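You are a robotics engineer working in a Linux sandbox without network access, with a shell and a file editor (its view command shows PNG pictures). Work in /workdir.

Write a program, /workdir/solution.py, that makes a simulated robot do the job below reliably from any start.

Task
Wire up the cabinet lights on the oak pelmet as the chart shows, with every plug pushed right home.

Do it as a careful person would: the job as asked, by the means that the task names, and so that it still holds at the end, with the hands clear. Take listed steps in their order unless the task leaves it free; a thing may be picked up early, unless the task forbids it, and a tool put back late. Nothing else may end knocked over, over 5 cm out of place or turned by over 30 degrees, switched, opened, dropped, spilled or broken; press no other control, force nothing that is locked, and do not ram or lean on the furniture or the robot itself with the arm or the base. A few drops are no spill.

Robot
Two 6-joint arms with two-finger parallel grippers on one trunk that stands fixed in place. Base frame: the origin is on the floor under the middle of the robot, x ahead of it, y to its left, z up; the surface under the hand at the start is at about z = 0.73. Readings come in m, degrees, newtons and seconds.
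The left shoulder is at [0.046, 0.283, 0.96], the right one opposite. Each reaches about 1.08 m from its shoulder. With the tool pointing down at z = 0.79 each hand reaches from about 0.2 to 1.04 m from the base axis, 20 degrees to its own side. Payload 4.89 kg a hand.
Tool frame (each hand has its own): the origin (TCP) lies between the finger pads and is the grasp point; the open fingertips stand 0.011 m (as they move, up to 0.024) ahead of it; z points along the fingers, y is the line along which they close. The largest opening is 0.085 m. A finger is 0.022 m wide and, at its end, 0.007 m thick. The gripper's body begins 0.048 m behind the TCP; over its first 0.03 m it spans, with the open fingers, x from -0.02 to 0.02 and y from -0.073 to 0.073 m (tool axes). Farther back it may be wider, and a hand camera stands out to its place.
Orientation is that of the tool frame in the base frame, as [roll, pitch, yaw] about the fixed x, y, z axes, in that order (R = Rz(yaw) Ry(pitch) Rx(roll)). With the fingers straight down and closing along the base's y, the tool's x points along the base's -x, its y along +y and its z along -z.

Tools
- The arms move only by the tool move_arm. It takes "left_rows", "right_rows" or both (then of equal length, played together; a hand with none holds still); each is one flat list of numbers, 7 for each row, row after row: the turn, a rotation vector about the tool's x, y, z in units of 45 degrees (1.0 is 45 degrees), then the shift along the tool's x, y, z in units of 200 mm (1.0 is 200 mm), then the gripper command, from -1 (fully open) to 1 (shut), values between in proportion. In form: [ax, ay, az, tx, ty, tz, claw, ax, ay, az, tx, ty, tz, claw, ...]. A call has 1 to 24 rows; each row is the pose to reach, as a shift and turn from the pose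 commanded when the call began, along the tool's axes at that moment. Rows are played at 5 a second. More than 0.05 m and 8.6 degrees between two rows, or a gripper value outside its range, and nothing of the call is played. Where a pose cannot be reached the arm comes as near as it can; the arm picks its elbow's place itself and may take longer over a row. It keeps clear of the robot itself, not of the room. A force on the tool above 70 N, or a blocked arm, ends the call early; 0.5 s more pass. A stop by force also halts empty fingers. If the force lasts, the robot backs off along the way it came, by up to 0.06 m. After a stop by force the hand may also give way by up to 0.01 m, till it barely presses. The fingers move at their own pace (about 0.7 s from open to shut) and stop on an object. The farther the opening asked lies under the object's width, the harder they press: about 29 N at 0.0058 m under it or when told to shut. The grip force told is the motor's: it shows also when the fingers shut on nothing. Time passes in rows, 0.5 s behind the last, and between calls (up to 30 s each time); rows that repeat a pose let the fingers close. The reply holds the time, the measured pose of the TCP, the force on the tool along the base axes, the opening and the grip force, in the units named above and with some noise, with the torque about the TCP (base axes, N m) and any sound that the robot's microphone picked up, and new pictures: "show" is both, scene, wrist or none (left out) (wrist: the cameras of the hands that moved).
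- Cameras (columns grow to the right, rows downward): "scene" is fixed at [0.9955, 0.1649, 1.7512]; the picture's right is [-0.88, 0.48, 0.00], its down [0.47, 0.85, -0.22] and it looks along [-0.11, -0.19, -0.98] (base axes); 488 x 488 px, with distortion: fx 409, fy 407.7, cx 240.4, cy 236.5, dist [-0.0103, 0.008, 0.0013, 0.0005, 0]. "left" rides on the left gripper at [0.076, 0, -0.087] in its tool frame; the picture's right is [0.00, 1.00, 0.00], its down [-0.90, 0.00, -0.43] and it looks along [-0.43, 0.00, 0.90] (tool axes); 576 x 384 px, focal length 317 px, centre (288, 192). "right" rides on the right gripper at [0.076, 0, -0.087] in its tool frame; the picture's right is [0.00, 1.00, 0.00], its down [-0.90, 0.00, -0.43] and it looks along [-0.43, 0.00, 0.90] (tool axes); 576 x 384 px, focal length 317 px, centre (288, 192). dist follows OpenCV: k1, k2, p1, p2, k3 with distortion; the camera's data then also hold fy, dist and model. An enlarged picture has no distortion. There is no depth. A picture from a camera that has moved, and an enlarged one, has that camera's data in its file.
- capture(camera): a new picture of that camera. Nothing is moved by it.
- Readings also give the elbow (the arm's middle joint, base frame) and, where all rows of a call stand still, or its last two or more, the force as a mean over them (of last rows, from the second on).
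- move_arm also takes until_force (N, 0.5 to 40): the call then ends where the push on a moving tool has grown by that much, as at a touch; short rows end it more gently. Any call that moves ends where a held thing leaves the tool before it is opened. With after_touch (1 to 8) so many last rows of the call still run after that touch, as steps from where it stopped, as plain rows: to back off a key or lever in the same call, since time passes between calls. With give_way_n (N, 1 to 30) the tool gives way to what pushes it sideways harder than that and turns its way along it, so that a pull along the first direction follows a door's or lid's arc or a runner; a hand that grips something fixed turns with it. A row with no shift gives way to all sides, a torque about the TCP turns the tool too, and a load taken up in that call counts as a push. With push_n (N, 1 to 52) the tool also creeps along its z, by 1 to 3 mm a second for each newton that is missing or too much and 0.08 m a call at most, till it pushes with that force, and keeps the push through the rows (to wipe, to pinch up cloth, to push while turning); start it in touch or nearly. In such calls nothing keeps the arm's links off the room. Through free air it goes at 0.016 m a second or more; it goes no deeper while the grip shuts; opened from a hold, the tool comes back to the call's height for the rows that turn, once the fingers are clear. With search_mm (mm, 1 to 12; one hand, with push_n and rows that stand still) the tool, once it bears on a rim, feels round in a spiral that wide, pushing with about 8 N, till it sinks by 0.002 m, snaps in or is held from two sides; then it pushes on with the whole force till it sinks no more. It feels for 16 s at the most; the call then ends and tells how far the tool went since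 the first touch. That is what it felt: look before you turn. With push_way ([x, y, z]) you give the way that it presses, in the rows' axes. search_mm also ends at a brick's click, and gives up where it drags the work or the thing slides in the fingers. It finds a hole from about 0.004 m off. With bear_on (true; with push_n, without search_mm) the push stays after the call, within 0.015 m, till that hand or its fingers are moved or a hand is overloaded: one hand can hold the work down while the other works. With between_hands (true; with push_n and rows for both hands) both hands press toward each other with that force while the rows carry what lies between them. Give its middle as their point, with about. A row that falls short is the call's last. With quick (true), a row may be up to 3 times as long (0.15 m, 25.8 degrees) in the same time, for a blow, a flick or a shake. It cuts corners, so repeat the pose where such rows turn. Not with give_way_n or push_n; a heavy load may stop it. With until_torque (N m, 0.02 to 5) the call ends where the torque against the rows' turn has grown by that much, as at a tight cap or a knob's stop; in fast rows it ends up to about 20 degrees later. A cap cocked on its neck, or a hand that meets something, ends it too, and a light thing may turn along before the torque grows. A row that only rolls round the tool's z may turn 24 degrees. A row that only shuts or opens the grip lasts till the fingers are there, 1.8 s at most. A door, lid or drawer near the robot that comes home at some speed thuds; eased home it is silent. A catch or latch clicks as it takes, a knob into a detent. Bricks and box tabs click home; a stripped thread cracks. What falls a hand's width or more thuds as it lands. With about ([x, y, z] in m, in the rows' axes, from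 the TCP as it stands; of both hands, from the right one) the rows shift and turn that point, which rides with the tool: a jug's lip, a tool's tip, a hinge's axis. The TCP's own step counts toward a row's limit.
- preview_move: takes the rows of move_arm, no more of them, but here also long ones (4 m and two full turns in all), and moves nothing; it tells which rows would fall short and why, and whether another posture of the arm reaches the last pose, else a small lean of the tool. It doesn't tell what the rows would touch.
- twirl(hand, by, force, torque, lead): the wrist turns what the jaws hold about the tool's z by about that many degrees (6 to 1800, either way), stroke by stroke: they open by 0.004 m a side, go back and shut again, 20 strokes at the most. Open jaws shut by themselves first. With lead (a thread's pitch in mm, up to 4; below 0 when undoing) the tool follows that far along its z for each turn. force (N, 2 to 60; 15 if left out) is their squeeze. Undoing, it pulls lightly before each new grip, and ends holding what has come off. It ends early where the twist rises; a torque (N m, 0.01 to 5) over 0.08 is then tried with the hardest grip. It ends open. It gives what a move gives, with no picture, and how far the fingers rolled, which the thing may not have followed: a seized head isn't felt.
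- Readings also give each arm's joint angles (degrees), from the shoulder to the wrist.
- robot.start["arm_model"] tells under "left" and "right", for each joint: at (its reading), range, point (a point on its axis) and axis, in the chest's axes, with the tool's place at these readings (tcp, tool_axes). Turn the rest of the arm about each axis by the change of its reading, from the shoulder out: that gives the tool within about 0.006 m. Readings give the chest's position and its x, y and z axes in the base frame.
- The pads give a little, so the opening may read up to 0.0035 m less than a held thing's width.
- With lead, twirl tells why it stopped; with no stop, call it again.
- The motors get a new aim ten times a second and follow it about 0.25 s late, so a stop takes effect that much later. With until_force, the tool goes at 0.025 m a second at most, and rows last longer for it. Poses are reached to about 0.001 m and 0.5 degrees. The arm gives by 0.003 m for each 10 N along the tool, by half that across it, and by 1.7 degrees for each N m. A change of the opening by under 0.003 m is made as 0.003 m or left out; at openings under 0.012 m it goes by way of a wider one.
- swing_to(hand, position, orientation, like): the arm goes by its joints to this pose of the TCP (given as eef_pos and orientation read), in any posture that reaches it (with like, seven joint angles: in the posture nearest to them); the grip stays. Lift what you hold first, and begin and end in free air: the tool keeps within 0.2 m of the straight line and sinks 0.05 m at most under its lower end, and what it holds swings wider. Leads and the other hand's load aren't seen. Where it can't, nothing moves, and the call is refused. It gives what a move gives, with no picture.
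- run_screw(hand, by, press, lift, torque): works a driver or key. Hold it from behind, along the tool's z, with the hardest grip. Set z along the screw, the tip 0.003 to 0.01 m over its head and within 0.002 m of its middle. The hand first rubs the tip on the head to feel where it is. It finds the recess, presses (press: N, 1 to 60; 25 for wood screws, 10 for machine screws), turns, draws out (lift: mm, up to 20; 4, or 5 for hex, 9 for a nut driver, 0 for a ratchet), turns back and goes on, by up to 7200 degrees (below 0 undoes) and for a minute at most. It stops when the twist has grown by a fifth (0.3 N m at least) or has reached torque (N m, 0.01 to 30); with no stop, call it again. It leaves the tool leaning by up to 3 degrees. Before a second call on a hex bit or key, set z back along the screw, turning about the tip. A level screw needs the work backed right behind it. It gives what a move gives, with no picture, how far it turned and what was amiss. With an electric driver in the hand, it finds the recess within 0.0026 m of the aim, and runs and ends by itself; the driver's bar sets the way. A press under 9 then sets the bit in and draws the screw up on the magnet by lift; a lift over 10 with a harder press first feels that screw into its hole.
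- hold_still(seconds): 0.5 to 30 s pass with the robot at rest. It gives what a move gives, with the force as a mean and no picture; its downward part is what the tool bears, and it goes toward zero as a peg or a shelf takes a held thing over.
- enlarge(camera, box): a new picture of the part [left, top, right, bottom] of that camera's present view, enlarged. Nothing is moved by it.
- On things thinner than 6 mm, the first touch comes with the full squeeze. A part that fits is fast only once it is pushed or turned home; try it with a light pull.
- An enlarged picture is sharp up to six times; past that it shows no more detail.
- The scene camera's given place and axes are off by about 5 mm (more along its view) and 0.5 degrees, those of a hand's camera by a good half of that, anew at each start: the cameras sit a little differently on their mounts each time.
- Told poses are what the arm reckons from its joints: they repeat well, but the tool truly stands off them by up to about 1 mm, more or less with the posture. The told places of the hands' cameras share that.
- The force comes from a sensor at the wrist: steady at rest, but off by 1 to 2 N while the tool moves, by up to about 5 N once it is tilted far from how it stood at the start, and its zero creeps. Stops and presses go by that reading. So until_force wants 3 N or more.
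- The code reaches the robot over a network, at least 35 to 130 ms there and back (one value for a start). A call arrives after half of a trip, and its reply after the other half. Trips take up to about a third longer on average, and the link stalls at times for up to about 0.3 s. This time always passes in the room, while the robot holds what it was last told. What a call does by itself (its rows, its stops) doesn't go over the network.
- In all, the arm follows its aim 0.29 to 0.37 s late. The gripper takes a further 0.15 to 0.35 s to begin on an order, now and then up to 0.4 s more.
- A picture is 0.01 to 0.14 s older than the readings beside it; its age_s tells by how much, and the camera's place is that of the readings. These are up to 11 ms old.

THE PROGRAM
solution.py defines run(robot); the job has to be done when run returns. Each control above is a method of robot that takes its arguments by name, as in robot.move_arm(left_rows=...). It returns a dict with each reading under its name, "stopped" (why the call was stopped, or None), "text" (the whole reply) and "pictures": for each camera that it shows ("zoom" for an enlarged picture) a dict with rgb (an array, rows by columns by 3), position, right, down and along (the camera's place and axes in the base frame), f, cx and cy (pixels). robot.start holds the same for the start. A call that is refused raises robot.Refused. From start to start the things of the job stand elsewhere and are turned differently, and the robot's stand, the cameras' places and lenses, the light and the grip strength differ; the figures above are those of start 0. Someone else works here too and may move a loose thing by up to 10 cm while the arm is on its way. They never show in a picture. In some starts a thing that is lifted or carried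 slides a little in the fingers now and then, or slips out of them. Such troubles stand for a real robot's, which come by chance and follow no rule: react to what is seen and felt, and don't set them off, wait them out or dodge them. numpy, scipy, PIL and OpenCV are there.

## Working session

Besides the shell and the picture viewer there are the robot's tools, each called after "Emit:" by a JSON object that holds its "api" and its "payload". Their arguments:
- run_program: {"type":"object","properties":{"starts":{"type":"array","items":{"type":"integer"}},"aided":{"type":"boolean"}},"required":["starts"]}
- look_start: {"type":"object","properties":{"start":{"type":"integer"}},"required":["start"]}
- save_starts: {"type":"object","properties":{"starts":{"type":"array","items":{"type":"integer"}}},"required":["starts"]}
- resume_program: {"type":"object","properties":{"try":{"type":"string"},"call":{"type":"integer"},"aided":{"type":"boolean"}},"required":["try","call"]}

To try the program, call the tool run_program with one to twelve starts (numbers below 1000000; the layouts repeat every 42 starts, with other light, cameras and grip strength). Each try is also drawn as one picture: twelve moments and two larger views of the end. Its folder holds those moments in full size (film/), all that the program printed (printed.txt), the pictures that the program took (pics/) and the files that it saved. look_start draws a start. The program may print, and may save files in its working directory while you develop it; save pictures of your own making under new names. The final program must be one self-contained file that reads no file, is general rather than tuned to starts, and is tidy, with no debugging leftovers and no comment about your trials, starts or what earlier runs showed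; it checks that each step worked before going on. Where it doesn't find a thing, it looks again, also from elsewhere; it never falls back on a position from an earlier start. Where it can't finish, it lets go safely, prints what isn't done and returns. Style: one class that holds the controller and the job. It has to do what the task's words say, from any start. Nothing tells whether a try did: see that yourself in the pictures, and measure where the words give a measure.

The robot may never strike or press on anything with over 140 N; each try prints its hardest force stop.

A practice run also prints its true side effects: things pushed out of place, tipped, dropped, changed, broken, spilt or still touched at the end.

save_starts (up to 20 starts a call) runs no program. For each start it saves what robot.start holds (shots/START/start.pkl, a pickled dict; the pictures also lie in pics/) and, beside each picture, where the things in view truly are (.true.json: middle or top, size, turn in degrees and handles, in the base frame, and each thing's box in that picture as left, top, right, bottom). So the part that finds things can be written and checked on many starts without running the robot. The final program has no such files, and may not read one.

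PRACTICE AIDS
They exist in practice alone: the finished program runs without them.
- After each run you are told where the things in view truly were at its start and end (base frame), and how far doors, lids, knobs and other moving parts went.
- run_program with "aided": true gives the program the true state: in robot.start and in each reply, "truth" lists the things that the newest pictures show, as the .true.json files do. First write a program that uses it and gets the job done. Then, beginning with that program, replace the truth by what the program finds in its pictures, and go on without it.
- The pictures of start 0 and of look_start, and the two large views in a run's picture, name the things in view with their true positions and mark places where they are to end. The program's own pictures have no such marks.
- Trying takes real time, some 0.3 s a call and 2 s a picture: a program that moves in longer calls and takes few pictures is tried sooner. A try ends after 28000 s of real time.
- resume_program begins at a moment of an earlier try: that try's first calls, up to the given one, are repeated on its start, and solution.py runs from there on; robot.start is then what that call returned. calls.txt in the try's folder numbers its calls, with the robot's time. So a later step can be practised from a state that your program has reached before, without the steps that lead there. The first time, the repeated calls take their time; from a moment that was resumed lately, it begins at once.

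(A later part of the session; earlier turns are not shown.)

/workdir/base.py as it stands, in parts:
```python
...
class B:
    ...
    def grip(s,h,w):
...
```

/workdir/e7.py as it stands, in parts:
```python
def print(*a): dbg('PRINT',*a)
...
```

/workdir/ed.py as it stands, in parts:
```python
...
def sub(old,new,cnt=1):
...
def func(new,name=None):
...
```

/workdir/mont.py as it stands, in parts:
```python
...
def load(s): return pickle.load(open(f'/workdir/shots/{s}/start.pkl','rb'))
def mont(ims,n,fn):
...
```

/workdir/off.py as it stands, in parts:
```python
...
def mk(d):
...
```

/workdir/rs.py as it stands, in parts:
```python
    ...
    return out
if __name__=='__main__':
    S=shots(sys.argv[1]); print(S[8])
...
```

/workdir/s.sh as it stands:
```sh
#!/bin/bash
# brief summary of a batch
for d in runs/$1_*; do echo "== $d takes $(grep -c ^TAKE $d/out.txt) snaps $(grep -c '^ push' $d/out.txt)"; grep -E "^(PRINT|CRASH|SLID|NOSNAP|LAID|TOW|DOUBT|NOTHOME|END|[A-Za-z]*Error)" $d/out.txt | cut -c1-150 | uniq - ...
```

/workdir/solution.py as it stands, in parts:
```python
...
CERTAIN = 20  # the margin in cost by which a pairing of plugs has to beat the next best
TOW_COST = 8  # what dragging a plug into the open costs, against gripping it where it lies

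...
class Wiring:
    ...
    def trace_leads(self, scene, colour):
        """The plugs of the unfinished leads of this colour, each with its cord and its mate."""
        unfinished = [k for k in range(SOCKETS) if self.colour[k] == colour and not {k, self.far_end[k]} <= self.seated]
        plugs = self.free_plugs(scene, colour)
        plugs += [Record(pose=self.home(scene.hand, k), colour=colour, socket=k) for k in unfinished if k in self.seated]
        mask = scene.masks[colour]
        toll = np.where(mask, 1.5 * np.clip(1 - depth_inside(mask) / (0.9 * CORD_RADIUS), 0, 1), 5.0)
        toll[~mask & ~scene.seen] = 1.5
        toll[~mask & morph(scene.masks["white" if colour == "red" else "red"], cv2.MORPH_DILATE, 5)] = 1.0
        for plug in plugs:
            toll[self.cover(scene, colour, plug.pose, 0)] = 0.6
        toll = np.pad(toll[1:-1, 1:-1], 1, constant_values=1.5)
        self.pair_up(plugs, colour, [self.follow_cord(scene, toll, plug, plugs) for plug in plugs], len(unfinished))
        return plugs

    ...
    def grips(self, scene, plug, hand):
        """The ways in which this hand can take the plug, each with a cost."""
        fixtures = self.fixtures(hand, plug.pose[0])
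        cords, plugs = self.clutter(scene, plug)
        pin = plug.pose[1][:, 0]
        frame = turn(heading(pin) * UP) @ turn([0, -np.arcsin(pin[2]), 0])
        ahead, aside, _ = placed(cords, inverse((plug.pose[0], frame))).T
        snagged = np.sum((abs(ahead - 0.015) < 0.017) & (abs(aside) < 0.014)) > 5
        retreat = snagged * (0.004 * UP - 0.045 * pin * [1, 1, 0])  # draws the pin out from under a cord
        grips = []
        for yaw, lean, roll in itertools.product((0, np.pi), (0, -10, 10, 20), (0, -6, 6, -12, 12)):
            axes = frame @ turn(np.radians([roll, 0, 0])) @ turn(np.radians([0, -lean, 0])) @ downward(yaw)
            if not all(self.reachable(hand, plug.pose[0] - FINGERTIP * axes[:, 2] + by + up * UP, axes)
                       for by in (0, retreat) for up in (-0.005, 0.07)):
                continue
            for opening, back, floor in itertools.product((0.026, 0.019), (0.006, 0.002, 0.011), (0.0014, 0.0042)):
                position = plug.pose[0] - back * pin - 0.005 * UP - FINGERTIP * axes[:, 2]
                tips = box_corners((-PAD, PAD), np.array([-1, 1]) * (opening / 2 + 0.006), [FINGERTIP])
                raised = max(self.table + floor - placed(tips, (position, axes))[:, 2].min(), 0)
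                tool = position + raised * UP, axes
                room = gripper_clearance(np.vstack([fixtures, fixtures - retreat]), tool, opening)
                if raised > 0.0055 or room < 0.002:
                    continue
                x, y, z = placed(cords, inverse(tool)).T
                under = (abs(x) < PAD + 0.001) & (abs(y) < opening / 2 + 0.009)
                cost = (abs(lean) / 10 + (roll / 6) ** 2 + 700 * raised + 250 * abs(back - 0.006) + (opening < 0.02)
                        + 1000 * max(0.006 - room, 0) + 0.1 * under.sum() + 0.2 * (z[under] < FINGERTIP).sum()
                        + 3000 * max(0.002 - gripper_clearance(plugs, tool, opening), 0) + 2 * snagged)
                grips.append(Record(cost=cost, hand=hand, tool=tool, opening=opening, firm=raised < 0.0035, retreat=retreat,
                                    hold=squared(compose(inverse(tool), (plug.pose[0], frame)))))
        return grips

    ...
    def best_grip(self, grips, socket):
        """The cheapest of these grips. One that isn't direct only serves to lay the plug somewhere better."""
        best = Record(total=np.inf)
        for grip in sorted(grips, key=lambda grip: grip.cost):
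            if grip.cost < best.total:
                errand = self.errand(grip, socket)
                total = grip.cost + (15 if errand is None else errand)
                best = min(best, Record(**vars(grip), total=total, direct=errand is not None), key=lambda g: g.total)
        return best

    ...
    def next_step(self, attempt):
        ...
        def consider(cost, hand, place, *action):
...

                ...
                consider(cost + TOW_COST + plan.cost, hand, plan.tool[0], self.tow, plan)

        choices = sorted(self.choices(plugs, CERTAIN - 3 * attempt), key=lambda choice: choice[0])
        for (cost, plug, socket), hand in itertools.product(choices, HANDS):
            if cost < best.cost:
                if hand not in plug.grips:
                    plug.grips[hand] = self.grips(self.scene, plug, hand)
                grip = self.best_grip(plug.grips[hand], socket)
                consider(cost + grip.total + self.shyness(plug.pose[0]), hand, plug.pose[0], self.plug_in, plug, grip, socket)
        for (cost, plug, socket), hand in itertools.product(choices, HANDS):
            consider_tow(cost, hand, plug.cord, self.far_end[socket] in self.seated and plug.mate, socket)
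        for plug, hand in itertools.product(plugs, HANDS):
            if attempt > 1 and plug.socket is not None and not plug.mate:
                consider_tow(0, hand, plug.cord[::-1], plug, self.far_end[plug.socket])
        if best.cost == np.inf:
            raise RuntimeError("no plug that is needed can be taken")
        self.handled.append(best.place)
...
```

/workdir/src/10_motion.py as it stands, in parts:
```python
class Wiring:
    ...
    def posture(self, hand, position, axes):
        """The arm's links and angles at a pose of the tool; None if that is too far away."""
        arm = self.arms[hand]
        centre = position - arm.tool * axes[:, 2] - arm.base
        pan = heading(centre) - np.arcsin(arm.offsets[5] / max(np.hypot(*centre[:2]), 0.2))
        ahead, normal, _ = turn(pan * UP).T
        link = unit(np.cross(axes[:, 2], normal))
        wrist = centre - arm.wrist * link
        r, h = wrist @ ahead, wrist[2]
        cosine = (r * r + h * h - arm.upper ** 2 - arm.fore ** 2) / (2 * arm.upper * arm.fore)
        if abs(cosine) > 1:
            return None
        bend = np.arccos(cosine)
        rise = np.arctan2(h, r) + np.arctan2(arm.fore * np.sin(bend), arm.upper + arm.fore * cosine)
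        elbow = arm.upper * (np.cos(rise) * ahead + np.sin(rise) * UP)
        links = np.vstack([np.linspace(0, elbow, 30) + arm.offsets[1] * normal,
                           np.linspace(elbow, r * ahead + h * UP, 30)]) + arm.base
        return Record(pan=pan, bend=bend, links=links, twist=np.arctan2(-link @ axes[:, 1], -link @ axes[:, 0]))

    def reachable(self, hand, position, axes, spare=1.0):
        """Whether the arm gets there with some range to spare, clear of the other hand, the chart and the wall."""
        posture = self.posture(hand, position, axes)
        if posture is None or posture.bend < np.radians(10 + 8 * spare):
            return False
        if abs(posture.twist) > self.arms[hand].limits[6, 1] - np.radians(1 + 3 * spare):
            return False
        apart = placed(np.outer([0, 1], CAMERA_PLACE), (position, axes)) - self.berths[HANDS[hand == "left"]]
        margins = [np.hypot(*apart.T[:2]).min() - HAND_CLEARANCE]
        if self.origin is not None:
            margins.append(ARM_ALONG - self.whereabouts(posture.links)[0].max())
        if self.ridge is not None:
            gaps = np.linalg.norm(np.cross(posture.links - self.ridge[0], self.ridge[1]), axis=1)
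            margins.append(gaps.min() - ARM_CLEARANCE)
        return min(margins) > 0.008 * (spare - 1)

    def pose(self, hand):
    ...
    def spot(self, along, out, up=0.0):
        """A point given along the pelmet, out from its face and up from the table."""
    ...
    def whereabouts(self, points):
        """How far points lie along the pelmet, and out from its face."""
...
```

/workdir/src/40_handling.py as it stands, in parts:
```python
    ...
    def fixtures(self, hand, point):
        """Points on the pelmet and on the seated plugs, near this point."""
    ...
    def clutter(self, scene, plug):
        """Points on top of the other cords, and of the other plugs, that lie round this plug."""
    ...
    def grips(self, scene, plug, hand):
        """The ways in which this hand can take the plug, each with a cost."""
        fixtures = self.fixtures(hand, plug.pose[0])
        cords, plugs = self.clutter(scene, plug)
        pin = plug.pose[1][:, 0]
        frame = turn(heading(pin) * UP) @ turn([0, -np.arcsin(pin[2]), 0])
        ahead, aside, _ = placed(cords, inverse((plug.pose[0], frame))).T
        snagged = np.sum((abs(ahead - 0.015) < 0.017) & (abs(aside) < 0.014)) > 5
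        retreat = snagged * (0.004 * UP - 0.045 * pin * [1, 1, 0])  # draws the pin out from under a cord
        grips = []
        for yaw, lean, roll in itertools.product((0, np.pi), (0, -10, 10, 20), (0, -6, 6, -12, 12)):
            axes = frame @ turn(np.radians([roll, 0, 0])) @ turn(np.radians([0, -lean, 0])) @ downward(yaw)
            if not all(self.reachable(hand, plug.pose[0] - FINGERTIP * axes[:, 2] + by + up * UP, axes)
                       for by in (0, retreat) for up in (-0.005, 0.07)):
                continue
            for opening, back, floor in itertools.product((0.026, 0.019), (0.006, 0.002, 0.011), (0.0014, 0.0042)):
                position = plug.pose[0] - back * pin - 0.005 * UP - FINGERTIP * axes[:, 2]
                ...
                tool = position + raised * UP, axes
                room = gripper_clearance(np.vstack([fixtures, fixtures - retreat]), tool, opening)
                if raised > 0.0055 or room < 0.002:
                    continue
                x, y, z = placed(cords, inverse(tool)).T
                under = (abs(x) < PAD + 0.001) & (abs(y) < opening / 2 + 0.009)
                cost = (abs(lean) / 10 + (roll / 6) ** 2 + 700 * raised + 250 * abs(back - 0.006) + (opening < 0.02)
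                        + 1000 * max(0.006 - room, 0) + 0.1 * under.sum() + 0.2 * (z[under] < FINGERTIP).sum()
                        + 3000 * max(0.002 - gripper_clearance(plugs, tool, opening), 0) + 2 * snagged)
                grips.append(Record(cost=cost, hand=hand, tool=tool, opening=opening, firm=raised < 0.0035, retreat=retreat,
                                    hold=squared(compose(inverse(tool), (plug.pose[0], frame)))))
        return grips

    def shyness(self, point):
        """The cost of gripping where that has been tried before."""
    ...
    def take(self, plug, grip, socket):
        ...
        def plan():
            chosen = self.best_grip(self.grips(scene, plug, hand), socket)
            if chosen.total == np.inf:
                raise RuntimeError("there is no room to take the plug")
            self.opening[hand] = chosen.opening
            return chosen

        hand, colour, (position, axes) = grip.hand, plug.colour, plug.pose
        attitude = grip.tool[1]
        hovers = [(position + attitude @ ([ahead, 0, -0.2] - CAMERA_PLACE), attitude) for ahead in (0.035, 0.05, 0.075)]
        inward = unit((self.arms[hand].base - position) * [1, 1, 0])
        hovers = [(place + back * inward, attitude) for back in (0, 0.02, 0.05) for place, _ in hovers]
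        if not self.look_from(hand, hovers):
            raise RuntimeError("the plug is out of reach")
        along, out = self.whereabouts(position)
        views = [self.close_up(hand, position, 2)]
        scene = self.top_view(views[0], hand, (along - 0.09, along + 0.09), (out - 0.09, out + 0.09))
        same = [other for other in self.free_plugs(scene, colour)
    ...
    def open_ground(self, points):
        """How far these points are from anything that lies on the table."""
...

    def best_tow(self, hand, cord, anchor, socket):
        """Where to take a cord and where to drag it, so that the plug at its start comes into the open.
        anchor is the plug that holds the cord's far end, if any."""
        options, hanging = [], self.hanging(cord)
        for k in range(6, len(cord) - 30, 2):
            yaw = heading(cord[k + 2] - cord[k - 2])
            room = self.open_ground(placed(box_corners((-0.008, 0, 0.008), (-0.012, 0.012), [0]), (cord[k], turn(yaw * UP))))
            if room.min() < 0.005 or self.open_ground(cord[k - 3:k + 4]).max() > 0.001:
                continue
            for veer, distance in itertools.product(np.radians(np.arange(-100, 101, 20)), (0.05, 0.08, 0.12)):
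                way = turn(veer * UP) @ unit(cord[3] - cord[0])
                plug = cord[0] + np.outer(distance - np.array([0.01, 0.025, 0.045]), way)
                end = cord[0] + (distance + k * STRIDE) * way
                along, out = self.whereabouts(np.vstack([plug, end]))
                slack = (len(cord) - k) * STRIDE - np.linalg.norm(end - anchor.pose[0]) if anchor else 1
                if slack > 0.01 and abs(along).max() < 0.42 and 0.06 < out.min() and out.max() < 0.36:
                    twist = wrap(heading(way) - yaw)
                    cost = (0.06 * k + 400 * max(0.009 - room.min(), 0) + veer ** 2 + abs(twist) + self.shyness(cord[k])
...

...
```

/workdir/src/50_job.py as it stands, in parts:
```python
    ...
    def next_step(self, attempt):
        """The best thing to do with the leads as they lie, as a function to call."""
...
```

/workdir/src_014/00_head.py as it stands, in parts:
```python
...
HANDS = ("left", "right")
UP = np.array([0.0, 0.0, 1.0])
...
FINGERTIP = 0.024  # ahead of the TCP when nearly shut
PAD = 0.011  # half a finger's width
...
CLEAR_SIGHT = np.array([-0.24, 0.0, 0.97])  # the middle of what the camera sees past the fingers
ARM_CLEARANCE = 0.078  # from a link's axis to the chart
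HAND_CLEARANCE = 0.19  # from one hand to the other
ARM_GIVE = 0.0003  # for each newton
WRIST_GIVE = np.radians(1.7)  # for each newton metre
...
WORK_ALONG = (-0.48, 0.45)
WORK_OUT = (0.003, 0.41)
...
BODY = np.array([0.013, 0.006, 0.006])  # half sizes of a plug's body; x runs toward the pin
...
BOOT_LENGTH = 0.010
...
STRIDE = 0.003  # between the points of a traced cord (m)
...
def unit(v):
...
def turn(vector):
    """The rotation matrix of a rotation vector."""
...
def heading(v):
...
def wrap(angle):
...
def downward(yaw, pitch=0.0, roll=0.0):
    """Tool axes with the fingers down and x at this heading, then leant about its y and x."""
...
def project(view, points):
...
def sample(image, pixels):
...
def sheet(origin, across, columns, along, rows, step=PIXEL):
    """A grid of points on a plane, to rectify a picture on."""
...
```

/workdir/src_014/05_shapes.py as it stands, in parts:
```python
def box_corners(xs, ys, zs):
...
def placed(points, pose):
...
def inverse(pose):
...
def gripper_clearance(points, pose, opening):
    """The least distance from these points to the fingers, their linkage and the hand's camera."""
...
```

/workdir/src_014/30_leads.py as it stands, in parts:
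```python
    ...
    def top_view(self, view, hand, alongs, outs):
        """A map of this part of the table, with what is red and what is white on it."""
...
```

View /workdir/v/a.png

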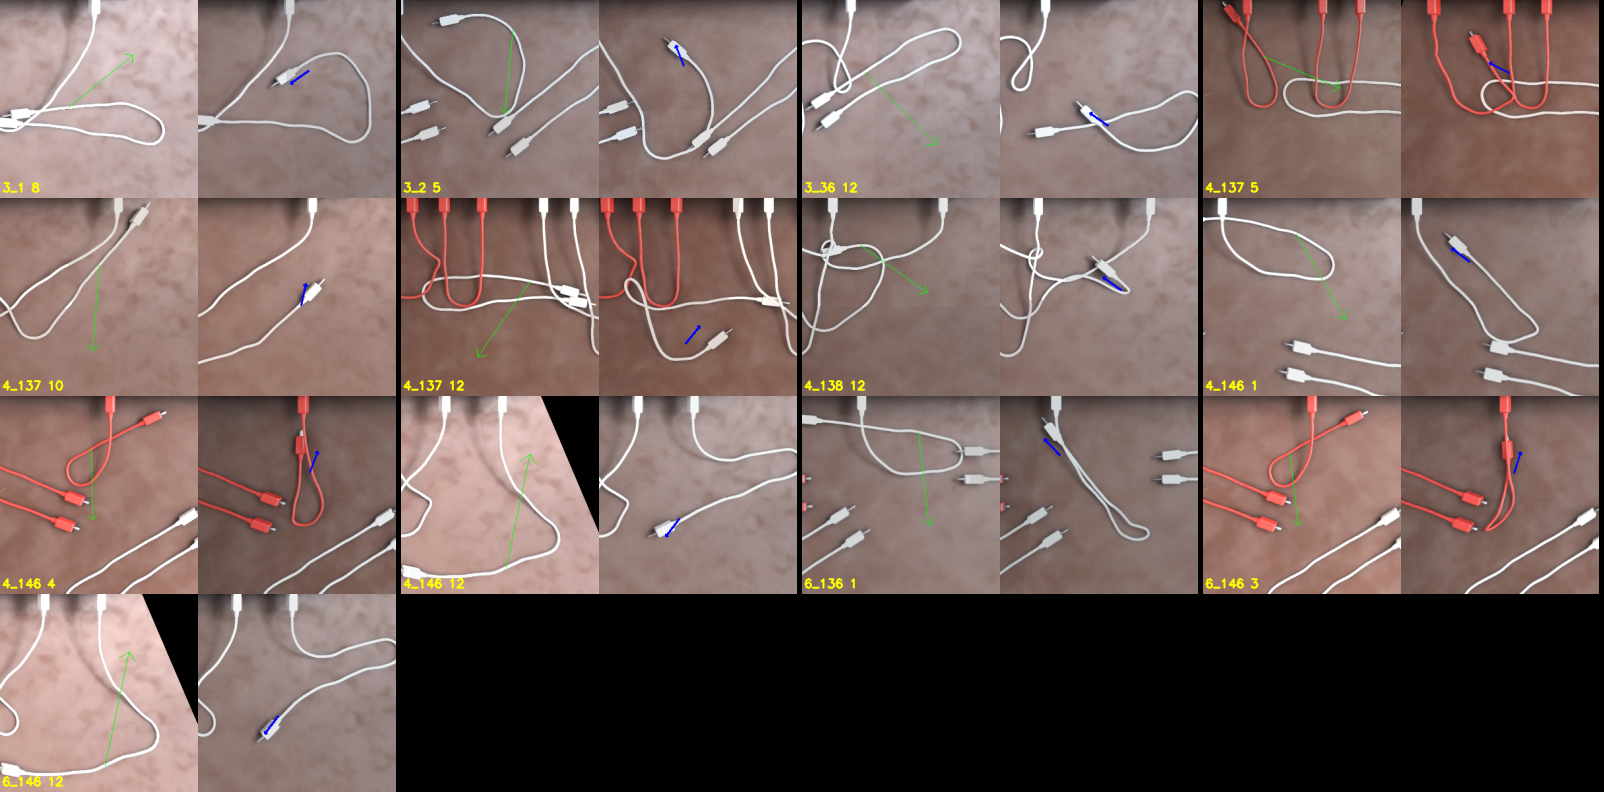

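```bash
cd /workdir && python3 - <<'E'
from ed import *
sub('''ARM_CLEARANCE = 0.078  # from a link's axis to the chart
''','''ARM_CLEARANCE = 0.078  # from a link's axis to the chart
ELBOW_CLEARANCE = 0.103
''')
sub('''            margins.append(gaps.min() - ARM_CLEARANCE)
''','''            margins += [gaps.min() - ARM_CLEARANCE, min(gaps[0, -1], gaps[1, 0]) - ELBOW_CLEARANCE]
''')
sub("self.ridge[0], self.ridge[1]), axis=1)","self.ridge[0], self.ridge[1]), axis=2)")
sub('''        links = np.vstack([np.linspace(0, elbow, 30) + arm.offsets[1] * normal,
                           np.linspace(''','''        links = np.array([np.linspace(0, elbow, 30) + arm.offsets[1] * normal,
                          np.linspace(''')
func('''
    def drags(self, cord, k, anchor, socket):
        """Where a cord that is taken at point k may be pulled to: the cost, the place and the turn of each."""
        pulls = np.array([length * turn(angle * UP)[:, 0] for angle in np.radians(np.arange(0, 360, 15))
                          for length in (0.06, 0.09, 0.12, 0.16)])
        plug = cord[0] + (BODY[0] + BOOT_LENGTH) * unit(cord[0] - cord[3])
        for end in np.linspace(cord[k], cord[k] + pulls, 10):
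            leash = plug - end
            plug = end + leash * np.minimum(1, (k * STRIDE + 0.028) / np.linalg.norm(leash, axis=1, keepdims=True))
        body = plug + np.multiply.outer([-0.018, 0, 0.018], unit(leash))
        dragged = np.linalg.norm(cord[k:] - end[:, None], axis=2) > STRIDE * np.arange(len(cord) - k)
        strand = np.linspace(end, cord[k + dragged.sum(1) - 1], 20)
        twist = wrap(heading(-leash.T) - heading(cord[k + 2] - cord[k - 2]))
        cost = (twist ** 2 + 400 * np.maximum(0.022 - self.open_ground(body).min(0), 0)
                + 100 * np.maximum(0.02 - self.open_ground(end), 0)
                + 300 * np.maximum(0.05 - np.linalg.norm(strand - plug, axis=2).min(0), 0)
                + 40 * np.maximum(np.linalg.norm(plug - self.sockets["left"][socket], axis=1) - 0.2, 0))
        along, out = self.whereabouts(np.array([*body, end]))
        good = (abs(along) < 0.42).all(0) & (abs(out - 0.21) < 0.15).all(0) & (np.linalg.norm(body[0] - cord[0], axis=1) > 0.025)
        if anchor:
            good &= np.linalg.norm(end - anchor.pose[0], axis=1) < (len(cord) - k) * STRIDE - 0.015
        return zip(cost[good], end[good], np.clip(twist[good], -1.2, 1.2))

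    def best_tow(self, hand, cord, anchor, socket):
        """Where to take a cord and where to drag it, so that the plug at its start comes into the open.
        anchor is the plug that holds the cord's far end, if any."""
        options, hanging = [], self.hanging(cord)
        for k in range(6, len(cord) - 30, 2):
            yaw = heading(cord[k + 2] - cord[k - 2])
            room = self.open_ground(placed(box_corners((-0.008, 0, 0.008), (-0.012, 0.012), [0]), (cord[k], turn(yaw * UP))))
            if room.min() > 0.005 and self.open_ground(cord[k - 3:k + 4]).max() < 0.001:
                cost = 0.06 * k + 400 * max(0.009 - room.min(), 0) + 1000 * hanging[k] + self.shyness(cord[k])
                options += [(cost + more, cord[k], yaw, end, twist) for more, end, twist in self.drags(cord, k, anchor, socket)]
        for cost, start, yaw, end, twist in sorted(options, key=lambda option: option[0])[:400]:
            for facing in sorted((yaw, yaw + np.pi), key=np.cos):
                tool, goal = ((np.r_[place[:2], self.table + FINGERTIP + 0.001], downward(facing + by))
                              for place, by in ((start, 0), (end, twist)))
                if (all(self.reachable(hand, place + up * UP, axes) for place, axes in (tool, goal) for up in (0, 0.09))
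                        and all(gripper_clearance(self.fixtures(hand, pose[0]), pose, 0.02) > 0.003 for pose in (tool, goal))):
                    return Record(cost=cost, hand=hand, tool=tool, goal=goal)
        return None
''','best_tow')
sub('''        snagged = np.sum((abs(ahead - 0.015) < 0.017) & (abs(aside) < 0.014)) > 5
''','''        beside = ahead[abs(aside) < 0.014]
        snagged = np.sum(abs(beside - 0.015) < 0.017) > 5
        flanked = min(np.sum(abs(beside - 0.021) < 0.008), np.sum(abs(beside + 0.018) < 0.008)) > 7  # it may ride on the plug
''')
sub("+ 2 * snagged)","+ 2 * snagged + 20 * flanked)")
sub('''            if chosen.total == np.inf:
                raise RuntimeError("there is no room to take the plug")''','''            if chosen.total > limit:
                raise RuntimeError("there is less room to take the plug than it seemed")''')
sub('''        attitude = grip.tool[1]
''','''        attitude, limit = grip.tool[1], grip.total + 0.7 * self.shyness(position)
''')
E
cat > pl.py <<'E'
from off import *
from multiprocessing import Pool
def one(a):
    r,i=a
    K,d=pickle.load(open(f'runs/{r}/log.pkl','rb')); w=mk(d); S=[k for k in K if k[0]=='survey']
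    _,v,h,pairs,seated=S[i]; w.seated=seated; w.pairs=pairs; w.handled=[]; w.parked={HANDS[h=='left']}
    sc=w.scene=w.top_view(v,h,WORK_ALONG,WORK_OUT); im=sample(v.rgb,project(v,sc.grid))[::2,::2].copy()
    px=lambda p:tuple(np.round((np.array(w.whereabouts(p))-[WORK_ALONG[0],WORK_OUT[0]])*1e3).astype(int))
    t=time.time()
    try: act=w.next_step(0)
    except RuntimeError as e: return im[:330,200:600],f'{r} {i} {e}'
    if act.func.__name__=='tow':
        p=act.args[0]; cv2.arrowedLine(im,px(p.tool[0]),px(p.goal[0]),(0,255,0),2); c=p.tool[0]; s=f'tow {p.cost:.1f}'
    else:
        p,g,k=act.args; cv2.arrowedLine(im,px(p.pose[0]),px(w.sockets[h][k]),(0,0,255),1); c=p.pose[0]; s=f'take {g.total:.1f} {g.direct}'
    x=int(np.clip(px(c)[0]-200,0,im.shape[1]-400)); im=im[:330,x:x+400].copy(); cv2.putText(im,r[2:].replace('start','')+f' {i} '+s,(3,320),0,.6,(255,255,0),2)
    return im,f'{r} {i} {s} {time.time()-t:.1f}s'
if __name__=='__main__':
    J=[]
    for a in sys.argv[1:]:
        if '_' in a: r=a
        else: J.append((r,int(a)))
    with Pool(2) as p: R=p.map(one,J)
    print('\n'.join(r[1] for r in R)); mont([r[0] for r in R],4,'v/a.png')
E
python3 pl.py 013_start1 8 013_start2 5 013_start36 12 014_start137 4 10 12 014_start138 12 014_start146 1 4 5 6 12 016_start136 1 2 016_start146 4 5
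```

```text
013_start1 8 tow 1.4 1.9s
013_start2 5 tow 1.9 6.2s
013_start36 12 take 5.5 True 2.4s
014_start137 4 tow 7.6 6.0s
014_start137 10 tow 2.4 4.1s
014_start137 12 tow 1.9 2.5s
014_start138 12 tow 6.0 2.1s
014_start146 1 tow 2.8 7.4s
014_start146 4 tow 15.1 5.8s
014_start146 5 tow 3.9 6.4s
014_start146 6 tow 2.0 6.6s
014_start146 12 tow 7.5 2.1s
016_start136 1 tow 3.3 8.6s
016_start136 2 take 8.6 True 5.4s
016_start146 4 take 0.3 True 5.8s
016_start146 5 take 8.0 True 6.4s
```

View /workdir/v/a.png

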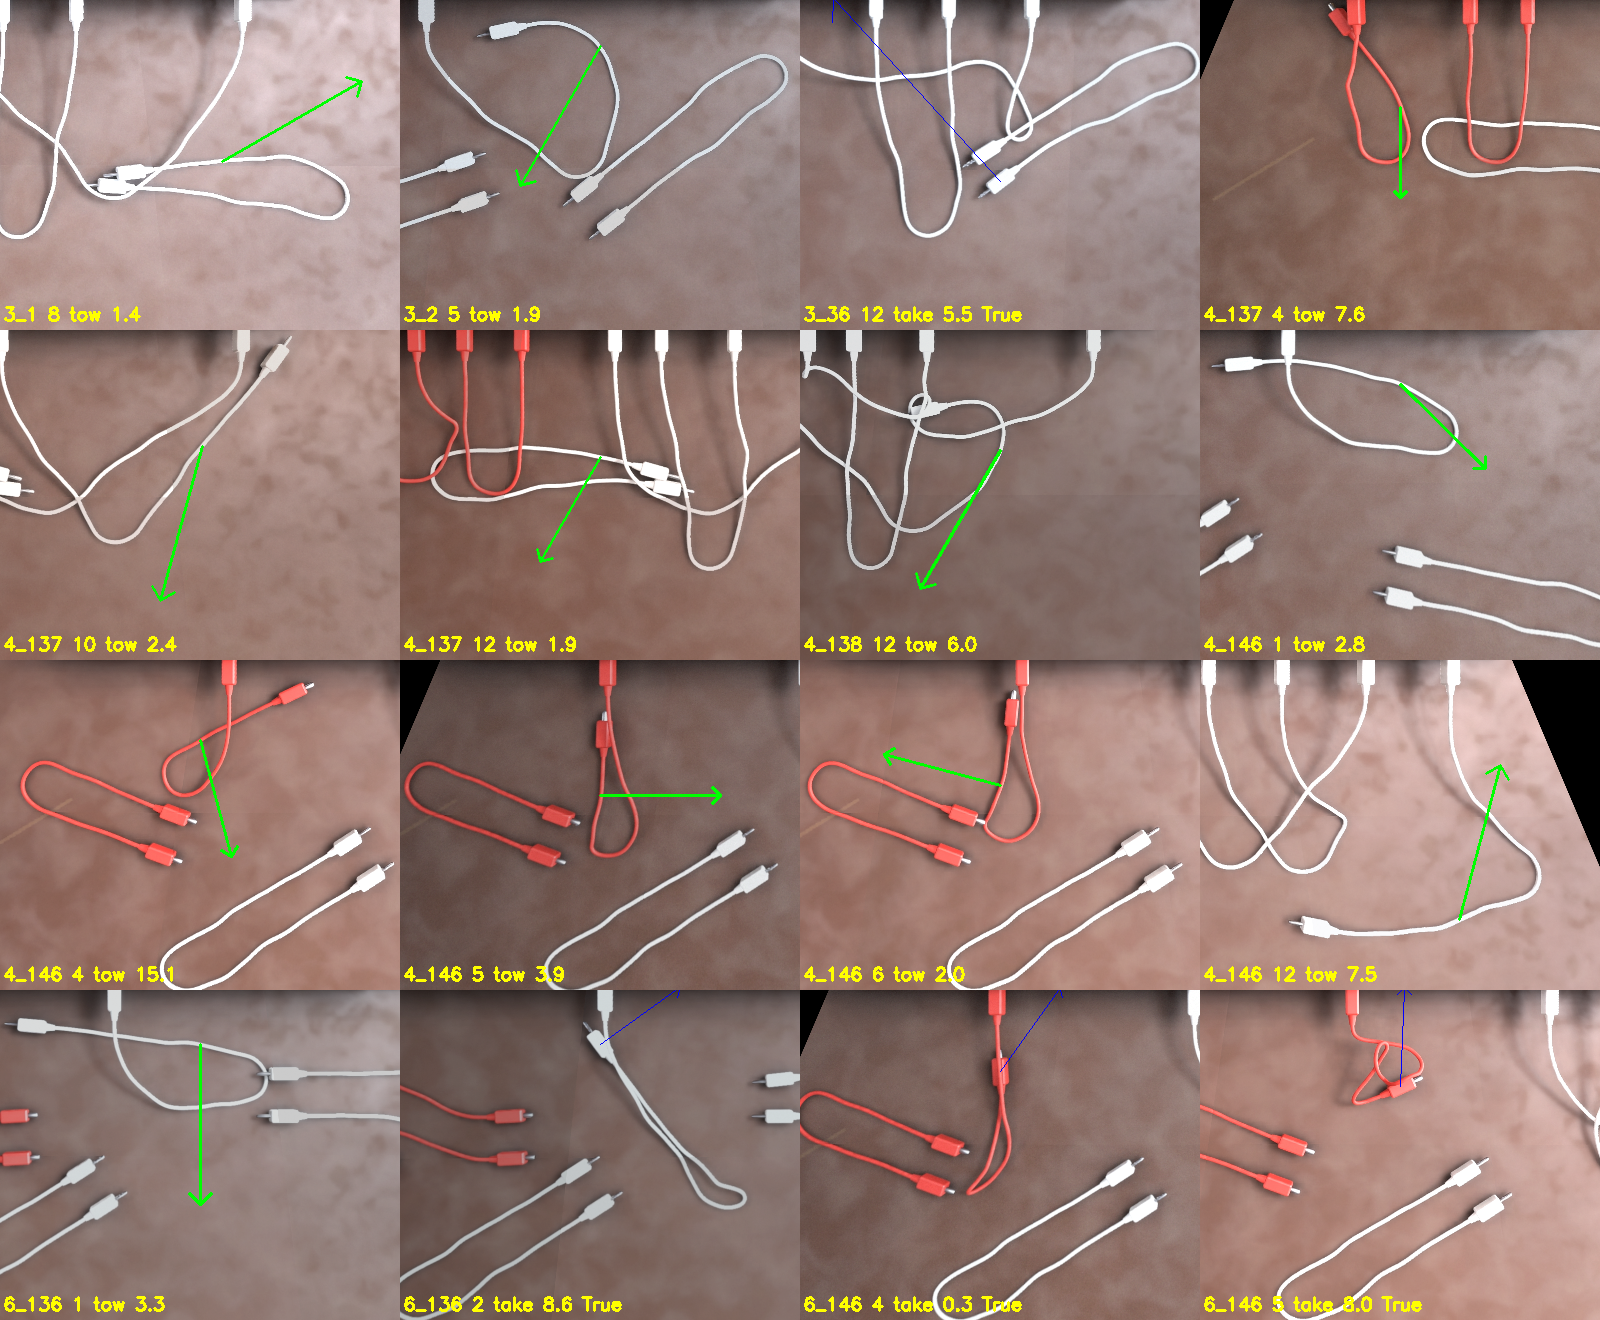

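```bash
cd /workdir && cat > t.py <<'E'
from off import *
from multiprocessing import Pool
def one(r):
    K,d=pickle.load(open(r+'/log.pkl','rb')); w=mk(d); out=[]
    T=open(r+'/out.txt').read().split('\n')
    for n,l in enumerate(T):
        if l.startswith('survey'): w.seated=set(eval(l[l.index('['):]))
        if l.startswith('TAKE'):
            hand='left' if 'left' in l else 'right'
            m=next(m for m in T[n+1:] if not m.startswith('   #'))
            if not m.startswith('  fit'): continue
            k=int(m.split()[1]); _,views,c,g,a,kw,res=K[k]
            end=next(m for m in T[n+1:] if m.startswith(('PRINT','SLID','NOSNAP',' push','LAID')))
            al,ou=w.whereabouts(g[0]); sc=w.top_view(views[0],hand,(al-.09,al+.09),(ou-.09,ou+.09))
            plug=Record(pose=res[0],colour=c); cords,_=w.clutter(sc,plug)
            ahead,aside,_=placed(cords,inverse(plug.pose)).T; b=ahead[abs(aside)<.014]
            f,bk=np.sum(abs(b-.021)<.008),np.sum(abs(b+.018)<.008)
            if f>3 or bk>3 or not end.startswith(' push'):
                im=sample(views[0].rgb,project(views[0],sheet(plug.pose[0],plug.pose[1][:,1],(-.04,.04),-plug.pose[1][:,0],(-.05,.05))))
                for j,t in enumerate([r[7:].replace('start','')+f' {k}',f'{f} {bk} '+end[:6]]): cv2.putText(im,t,(2,14+180*j),0,.5,(255,255,0),1)
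                out.append(im)
    return out
with Pool(2) as p: R=sum(p.map(one,sorted(glob.glob('runs/01[346]_*'))),[])
mont(R,10,'v/a.png')
E
python3 t.py
```

```text
(no output)
```

View /workdir/v/a.png

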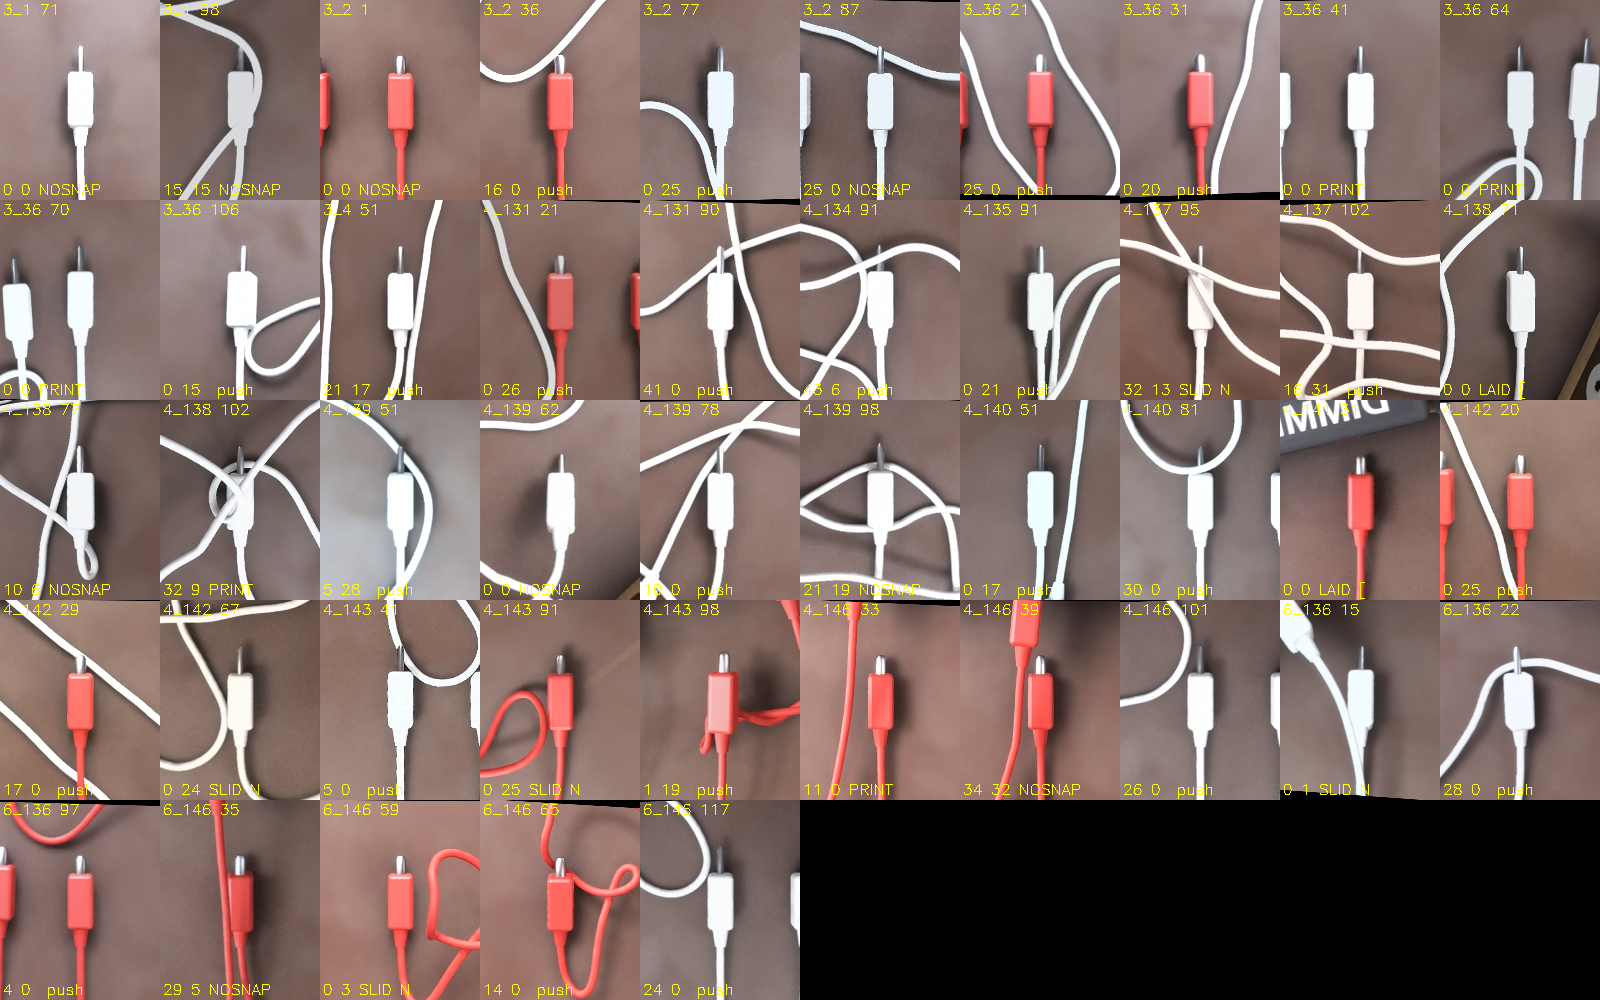

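```bash
cd /workdir && python3 - <<'E'
from ed import *
sub("ahead, aside, _ = placed(cords, inverse((plug.pose[0], frame))).T","ahead, aside, _ = placed(np.vstack([cords, plugs]), inverse((plug.pose[0], frame))).T")
sub("np.sum(abs(beside + 0.018) < 0.008)) > 7  # it may ride on the plug","np.sum(abs(beside + 0.018) < 0.01)) > 5")
sub("""        dragged = np.linalg.norm(cord[k:] - end[:, None], axis=2) > STRIDE * np.arange(len(cord) - k)""","""        dragged = np.linalg.norm(cord[k:] - end[:, None], axis=2) > 0.7 * STRIDE * np.arange(len(cord) - k)""")
sub('''        for plug in plugs:
            plug.grips = {}
''','''        for plug in plugs:
            over = [(abs(placed(other.cord, inverse(plug.pose))) < [0.019, 0.009, 1]).all(1).sum() for other in plugs]
            plug.grips, plug.hindrance = {}, self.shyness(plug.pose[0]) + 20 * (max(over) > 7)
''')
sub("consider(cost + grip.total + self.shyness(plug.pose[0]), hand","consider(cost + grip.total + plug.hindrance, hand")
E
python3 pl.py 014_start146 1 4 016_start136 1 2 016_start146 4 5 014_start138 9 11; cat src/*.py dev_head.py e7.py > solution.py
```

```text
014_start146 1 tow 2.8 7.8s
014_start146 4 tow 15.4 4.3s
016_start136 1 tow 3.3 5.9s
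016_start136 2 take 8.6 True 6.1s
016_start146 4 take 0.3 True 5.1s
016_start146 5 tow 22.4 4.8s
014_start138 9 take 6.5 True 2.5s
014_start138 11 tow 11.2 2.2s
```

View /workdir/v/a.png

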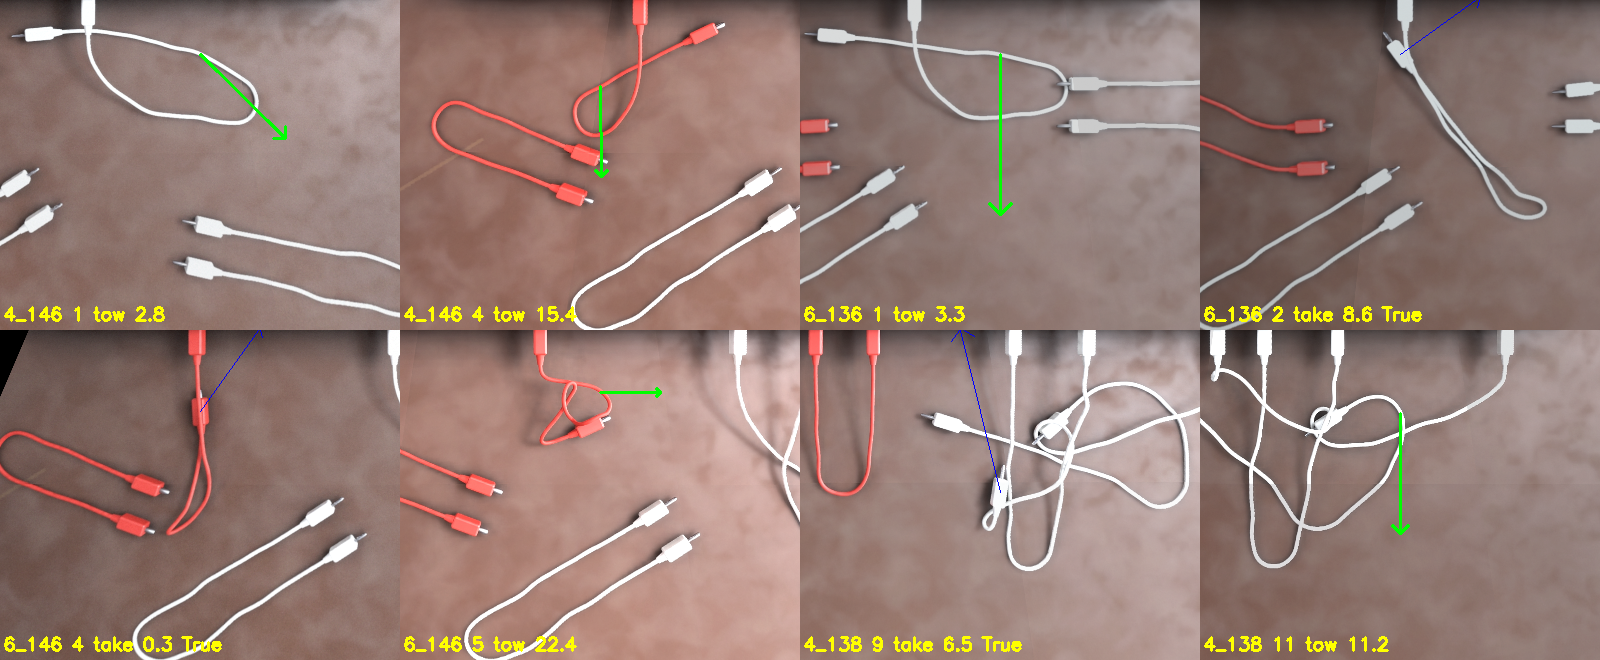

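```bash
cd /workdir && cat > t.py <<'E'
from off import *
K,d=pickle.load(open('runs/016_start146/log.pkl','rb')); w=mk(d); w.seated=set()
for out in (.026,.030,.034,.038,.042,.046):
  row=[]
  for skew in (0,30,50,64,80,90,105,120):
    pose=w.spot(-.07,out,.006),turn((heading(-w.out)+np.radians(skew))*UP); fx=w.fixtures('left',pose[0]); best=None
    for roll in (0,6,12,16,20,24,28):
      for sg,lean,back in itertools.product((1,-1),(0,-10,10,20),(.006,.002,.011)):
        opening=.019
        axes = pose[1] @ turn(np.radians([sg*roll, 0, 0])) @ turn(np.radians([0, -lean, 0])) @ downward(0)
        position = pose[0] - back * pose[1][:,0] - 0.005 * UP - FINGERTIP * axes[:, 2]
        tips = box_corners((-PAD, PAD), np.array([-1, 1]) * (opening / 2 + 0.006), [FINGERTIP])
        raised = max(w.table + .0014 - placed(tips, (position, axes))[:, 2].min(), 0)
        if gripper_clearance(fx,(position+raised*UP,axes),opening)>.002 and (best is None or raised<best[0]): best=(raised,roll,lean)
    row.append('    -     ' if best is None else '%.1f/%2d/%3d'%(best[0]*1e3,*best[1:]))
  print(out,*row,sep='  ')
import json
for n in range(42):
    j=json.load(open(glob.glob(f'shots/{n}/pics/*scene.true.json')[0])); j=j if isinstance(j,list) else j['things']
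    P=sorted((t['centre'][0],t['name'][0]) for t in j if 'plug' in t['name']); print(n,P[:2],end='; ')
E
python3 t.py; grep -h "^  seen" -m2 runs/01[34]*/out.txt | grep -oE "\(-?[0-9]+,[0-5][0-9],-?[0-9]+\)" | tr '\n' ' '
```

```text
0.026  0.4/ 0/  0  2.3/ 0/ 10  5.5/12/ 10  5.7/20/  0  5.7/20/  0  5.7/20/  0  6.7/24/  0  7.5/20/-10
0.03  0.4/ 0/  0  2.0/ 6/  0  4.2/ 0/ 20  5.5/12/ 10  4.7/16/  0  4.7/16/  0  5.7/20/  0  6.5/16/-10
0.034  0.4/ 0/  0  0.4/ 0/  0  3.6/12/  0  3.6/12/  0  4.7/16/  0  3.6/12/  0  4.7/16/  0  5.7/20/  0
0.038  0.4/ 0/  0  0.4/ 0/  0  2.3/ 0/ 10  3.6/12/  0  3.6/12/  0  3.6/12/  0  4.7/16/  0  4.7/16/  0
0.042  0.4/ 0/  0  0.4/ 0/  0  2.0/ 6/  0  2.0/ 6/  0  3.6/12/  0  2.0/ 6/  0  3.6/12/  0  3.6/12/  0
0.046  0.4/ 0/  0  0.4/ 0/  0  0.4/ 0/  0  2.0/ 6/  0  2.0/ 6/  0  2.0/ 6/  0  2.0/ 6/  0  3.6/12/  0
0 [(0.718, 'r'), (0.728, 'w')]; 1 [(0.593, 'r'), (0.632, 'r')]; 2 [(0.599, 'w'), (0.639, 'r')]; 3 [(0.593, 'r'), (0.634, 'r')]; 4 [(0.707, 'w'), (0.743, 'r')]; 5 [(0.604, 'r'), (0.635, 'w')]; 6 [(0.659, 'w'), (0.693, 'w')]; 7 [(0.709, 'r'), (0.728, 'w')]; 8 [(0.629, 'r'), (0.634, 'w')]; 9 [(0.591, 'r'), (0.621, 'w')]; 10 [(0.604, 'w'), (0.645, 'w')]; 11 [(0.597, 'w'), (0.601, 'w')]; 12 [(0.638, 'r'), (0.657, 'w')]; 13 [(0.602, 'r'), (0.622, 'r')]; 14 [(0.679, 'r'), (0.698, 'w')]; 15 [(0.598, 'r'), (0.614, 'w')]; 16 [(0.627, 'w'), (0.65, 'r')]; 17 [(0.5, 'w'), (0.539, 'w')]; 18 [(0.619, 'r'), (0.654, 'r')]; 19 [(0.597, 'r'), (0.599, 'w')]; 20 [(0.699, 'r'), (0.701, 'w')]; 21 [(0.716, 'r'), (0.722, 'w')]; 22 [(0.601, 'r'), (0.64, 'r')]; 23 [(0.607, 'w'), (0.642, 'r')]; 24 [(0.702, 'r'), (0.715, 'w')]; 25 [(0.64, 'w'), (0.652, 'r')]; 26 [(0.605, 'w'), (0.623, 'r')]; 27 [(0.626, 'w'), (0.632, 'r')]; 28 [(0.606, 'r'), (0.624, 'r')]; 29 [(0.663, 'r'),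 (0.688, 'w')]; 30 [(0.595, 'r'), (0.631, 'w')]; 31 [(0.506, 'w'), (0.507, 'w')]; 32 [(0.601, 'w'), (0.619, 'w')]; 33 [(0.609, 'r'), (0.61, 'w')]; 34 [(0.613, 'w'), (0.645, 'r')]; 35 [(0.612, 'w'), (0.631, 'r')]; 36 [(0.472, 'r'), (0.489, 'w')]; 37 [(0.622, 'w'), (0.662, 'w')]; 38 [(0.592, 'r'), (0.634, 'r')]; 39 [(0.643, 'w'), (0.657, 'r')]; 40 [(0.611, 'r'), (0.615, 'w')]; 41 [(0.626, 'w'), (0.645, 'r')]; (-321,27,-110) (37,33,105) (135,56,74) (105,42,-85) (-152,39,-100) (-174,26,-84) (134,54,105) (-83,58,-100) (136,32,89) (334,37,64) (-324,22,-114) (8,54,75) (210,41,-89) (-300,36,-124) (-32,56,-109) (-184,33,-89) (-50,51,-69) (-96,38,-115) (-10,51,74) (-71,34,-74) (5,36,95) 
```

```bash
cd /workdir && python3 - <<'E'
from ed import *
sub("(0, -6, 6, -12, 12)):","(0, -6, 6, -11, 11, -16, 16, -20, 20)):")
sub("if raised > 0.0055 or","if raised > 0.006 or")
sub("(roll / 6) ** 2","abs(roll) / 4")
sub("(15 if errand is None else errand)","(DETOUR + 1 if errand is None else errand)")
sub("TOW_COST = 8  # what dragging a plug into the open costs, against gripping it where it lies","DETOUR = 8  # the cost of first bringing a plug into the open, against plugging it in from where it lies")
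sub("TOW_COST","DETOUR",0)
sub('''        for k in range(6, len(cord) - 30, 2):
            yaw = heading(cord[k + 2] - cord[k - 2])
            room = self.open_ground(placed(box_corners((-0.008, 0, 0.008), (-0.012, 0.012), [0]), (cord[k], turn(yaw * UP))))
            if room.min() > 0.005 and self.open_ground(cord[k - 3:k + 4]).max() < 0.001:
                cost = 0.06 * k + 400 * max(0.009 - room.min(), 0) + 1000 * hanging[k] + self.shyness(cord[k])
                options += [(cost + more, cord[k], yaw, end, twist) for''','''        tips = box_corners((-0.008, 0, 0.008), (-0.012, 0.012), [0])
        for k in range(6, len(cord) - 30, 2):
            yaw = heading(cord[k + 2] - cord[k - 2])
            starts = cord[k] + np.outer([0, -0.005, 0.005], turn(yaw * UP)[:, 1])
            room = [self.open_ground(placed(tips, (start, turn(yaw * UP)))).min() for start in starts]
            if max(room) > 0.003 and self.open_ground(cord[k - 3:k + 4]).max() < 0.001:
                cost = 0.06 * k + 1000 * max(0.008 - max(room), 0) + 1000 * hanging[k] + self.shyness(cord[k])
                start = starts[np.argmax(room)]
                options += [(cost + more, start, yaw, end, twist) for''')
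E
python3 pl.py 014_start146 1 4 016_start136 1 2 016_start146 4 5 014_start137 4 013_start2 5; cat src/*.py dev_head.py e7.py > solution.py; sed -i 's/NOSNAP|/NOSNAP|REPUSH|/; s/; echo; done/; grep -c leant $d\/out.txt; done/' s.sh
```

```text
014_start146 1 tow 2.8 8.8s
014_start146 4 take 10.8 True 6.5s
016_start136 1 take 8.1 True 8.6s
016_start136 2 take 8.6 True 8.6s
016_start146 4 tow 7.1 6.6s
016_start146 5 tow 22.8 7.3s
014_start137 4 tow 10.2 5.9s
013_start2 5 tow 1.9 6.0s
```

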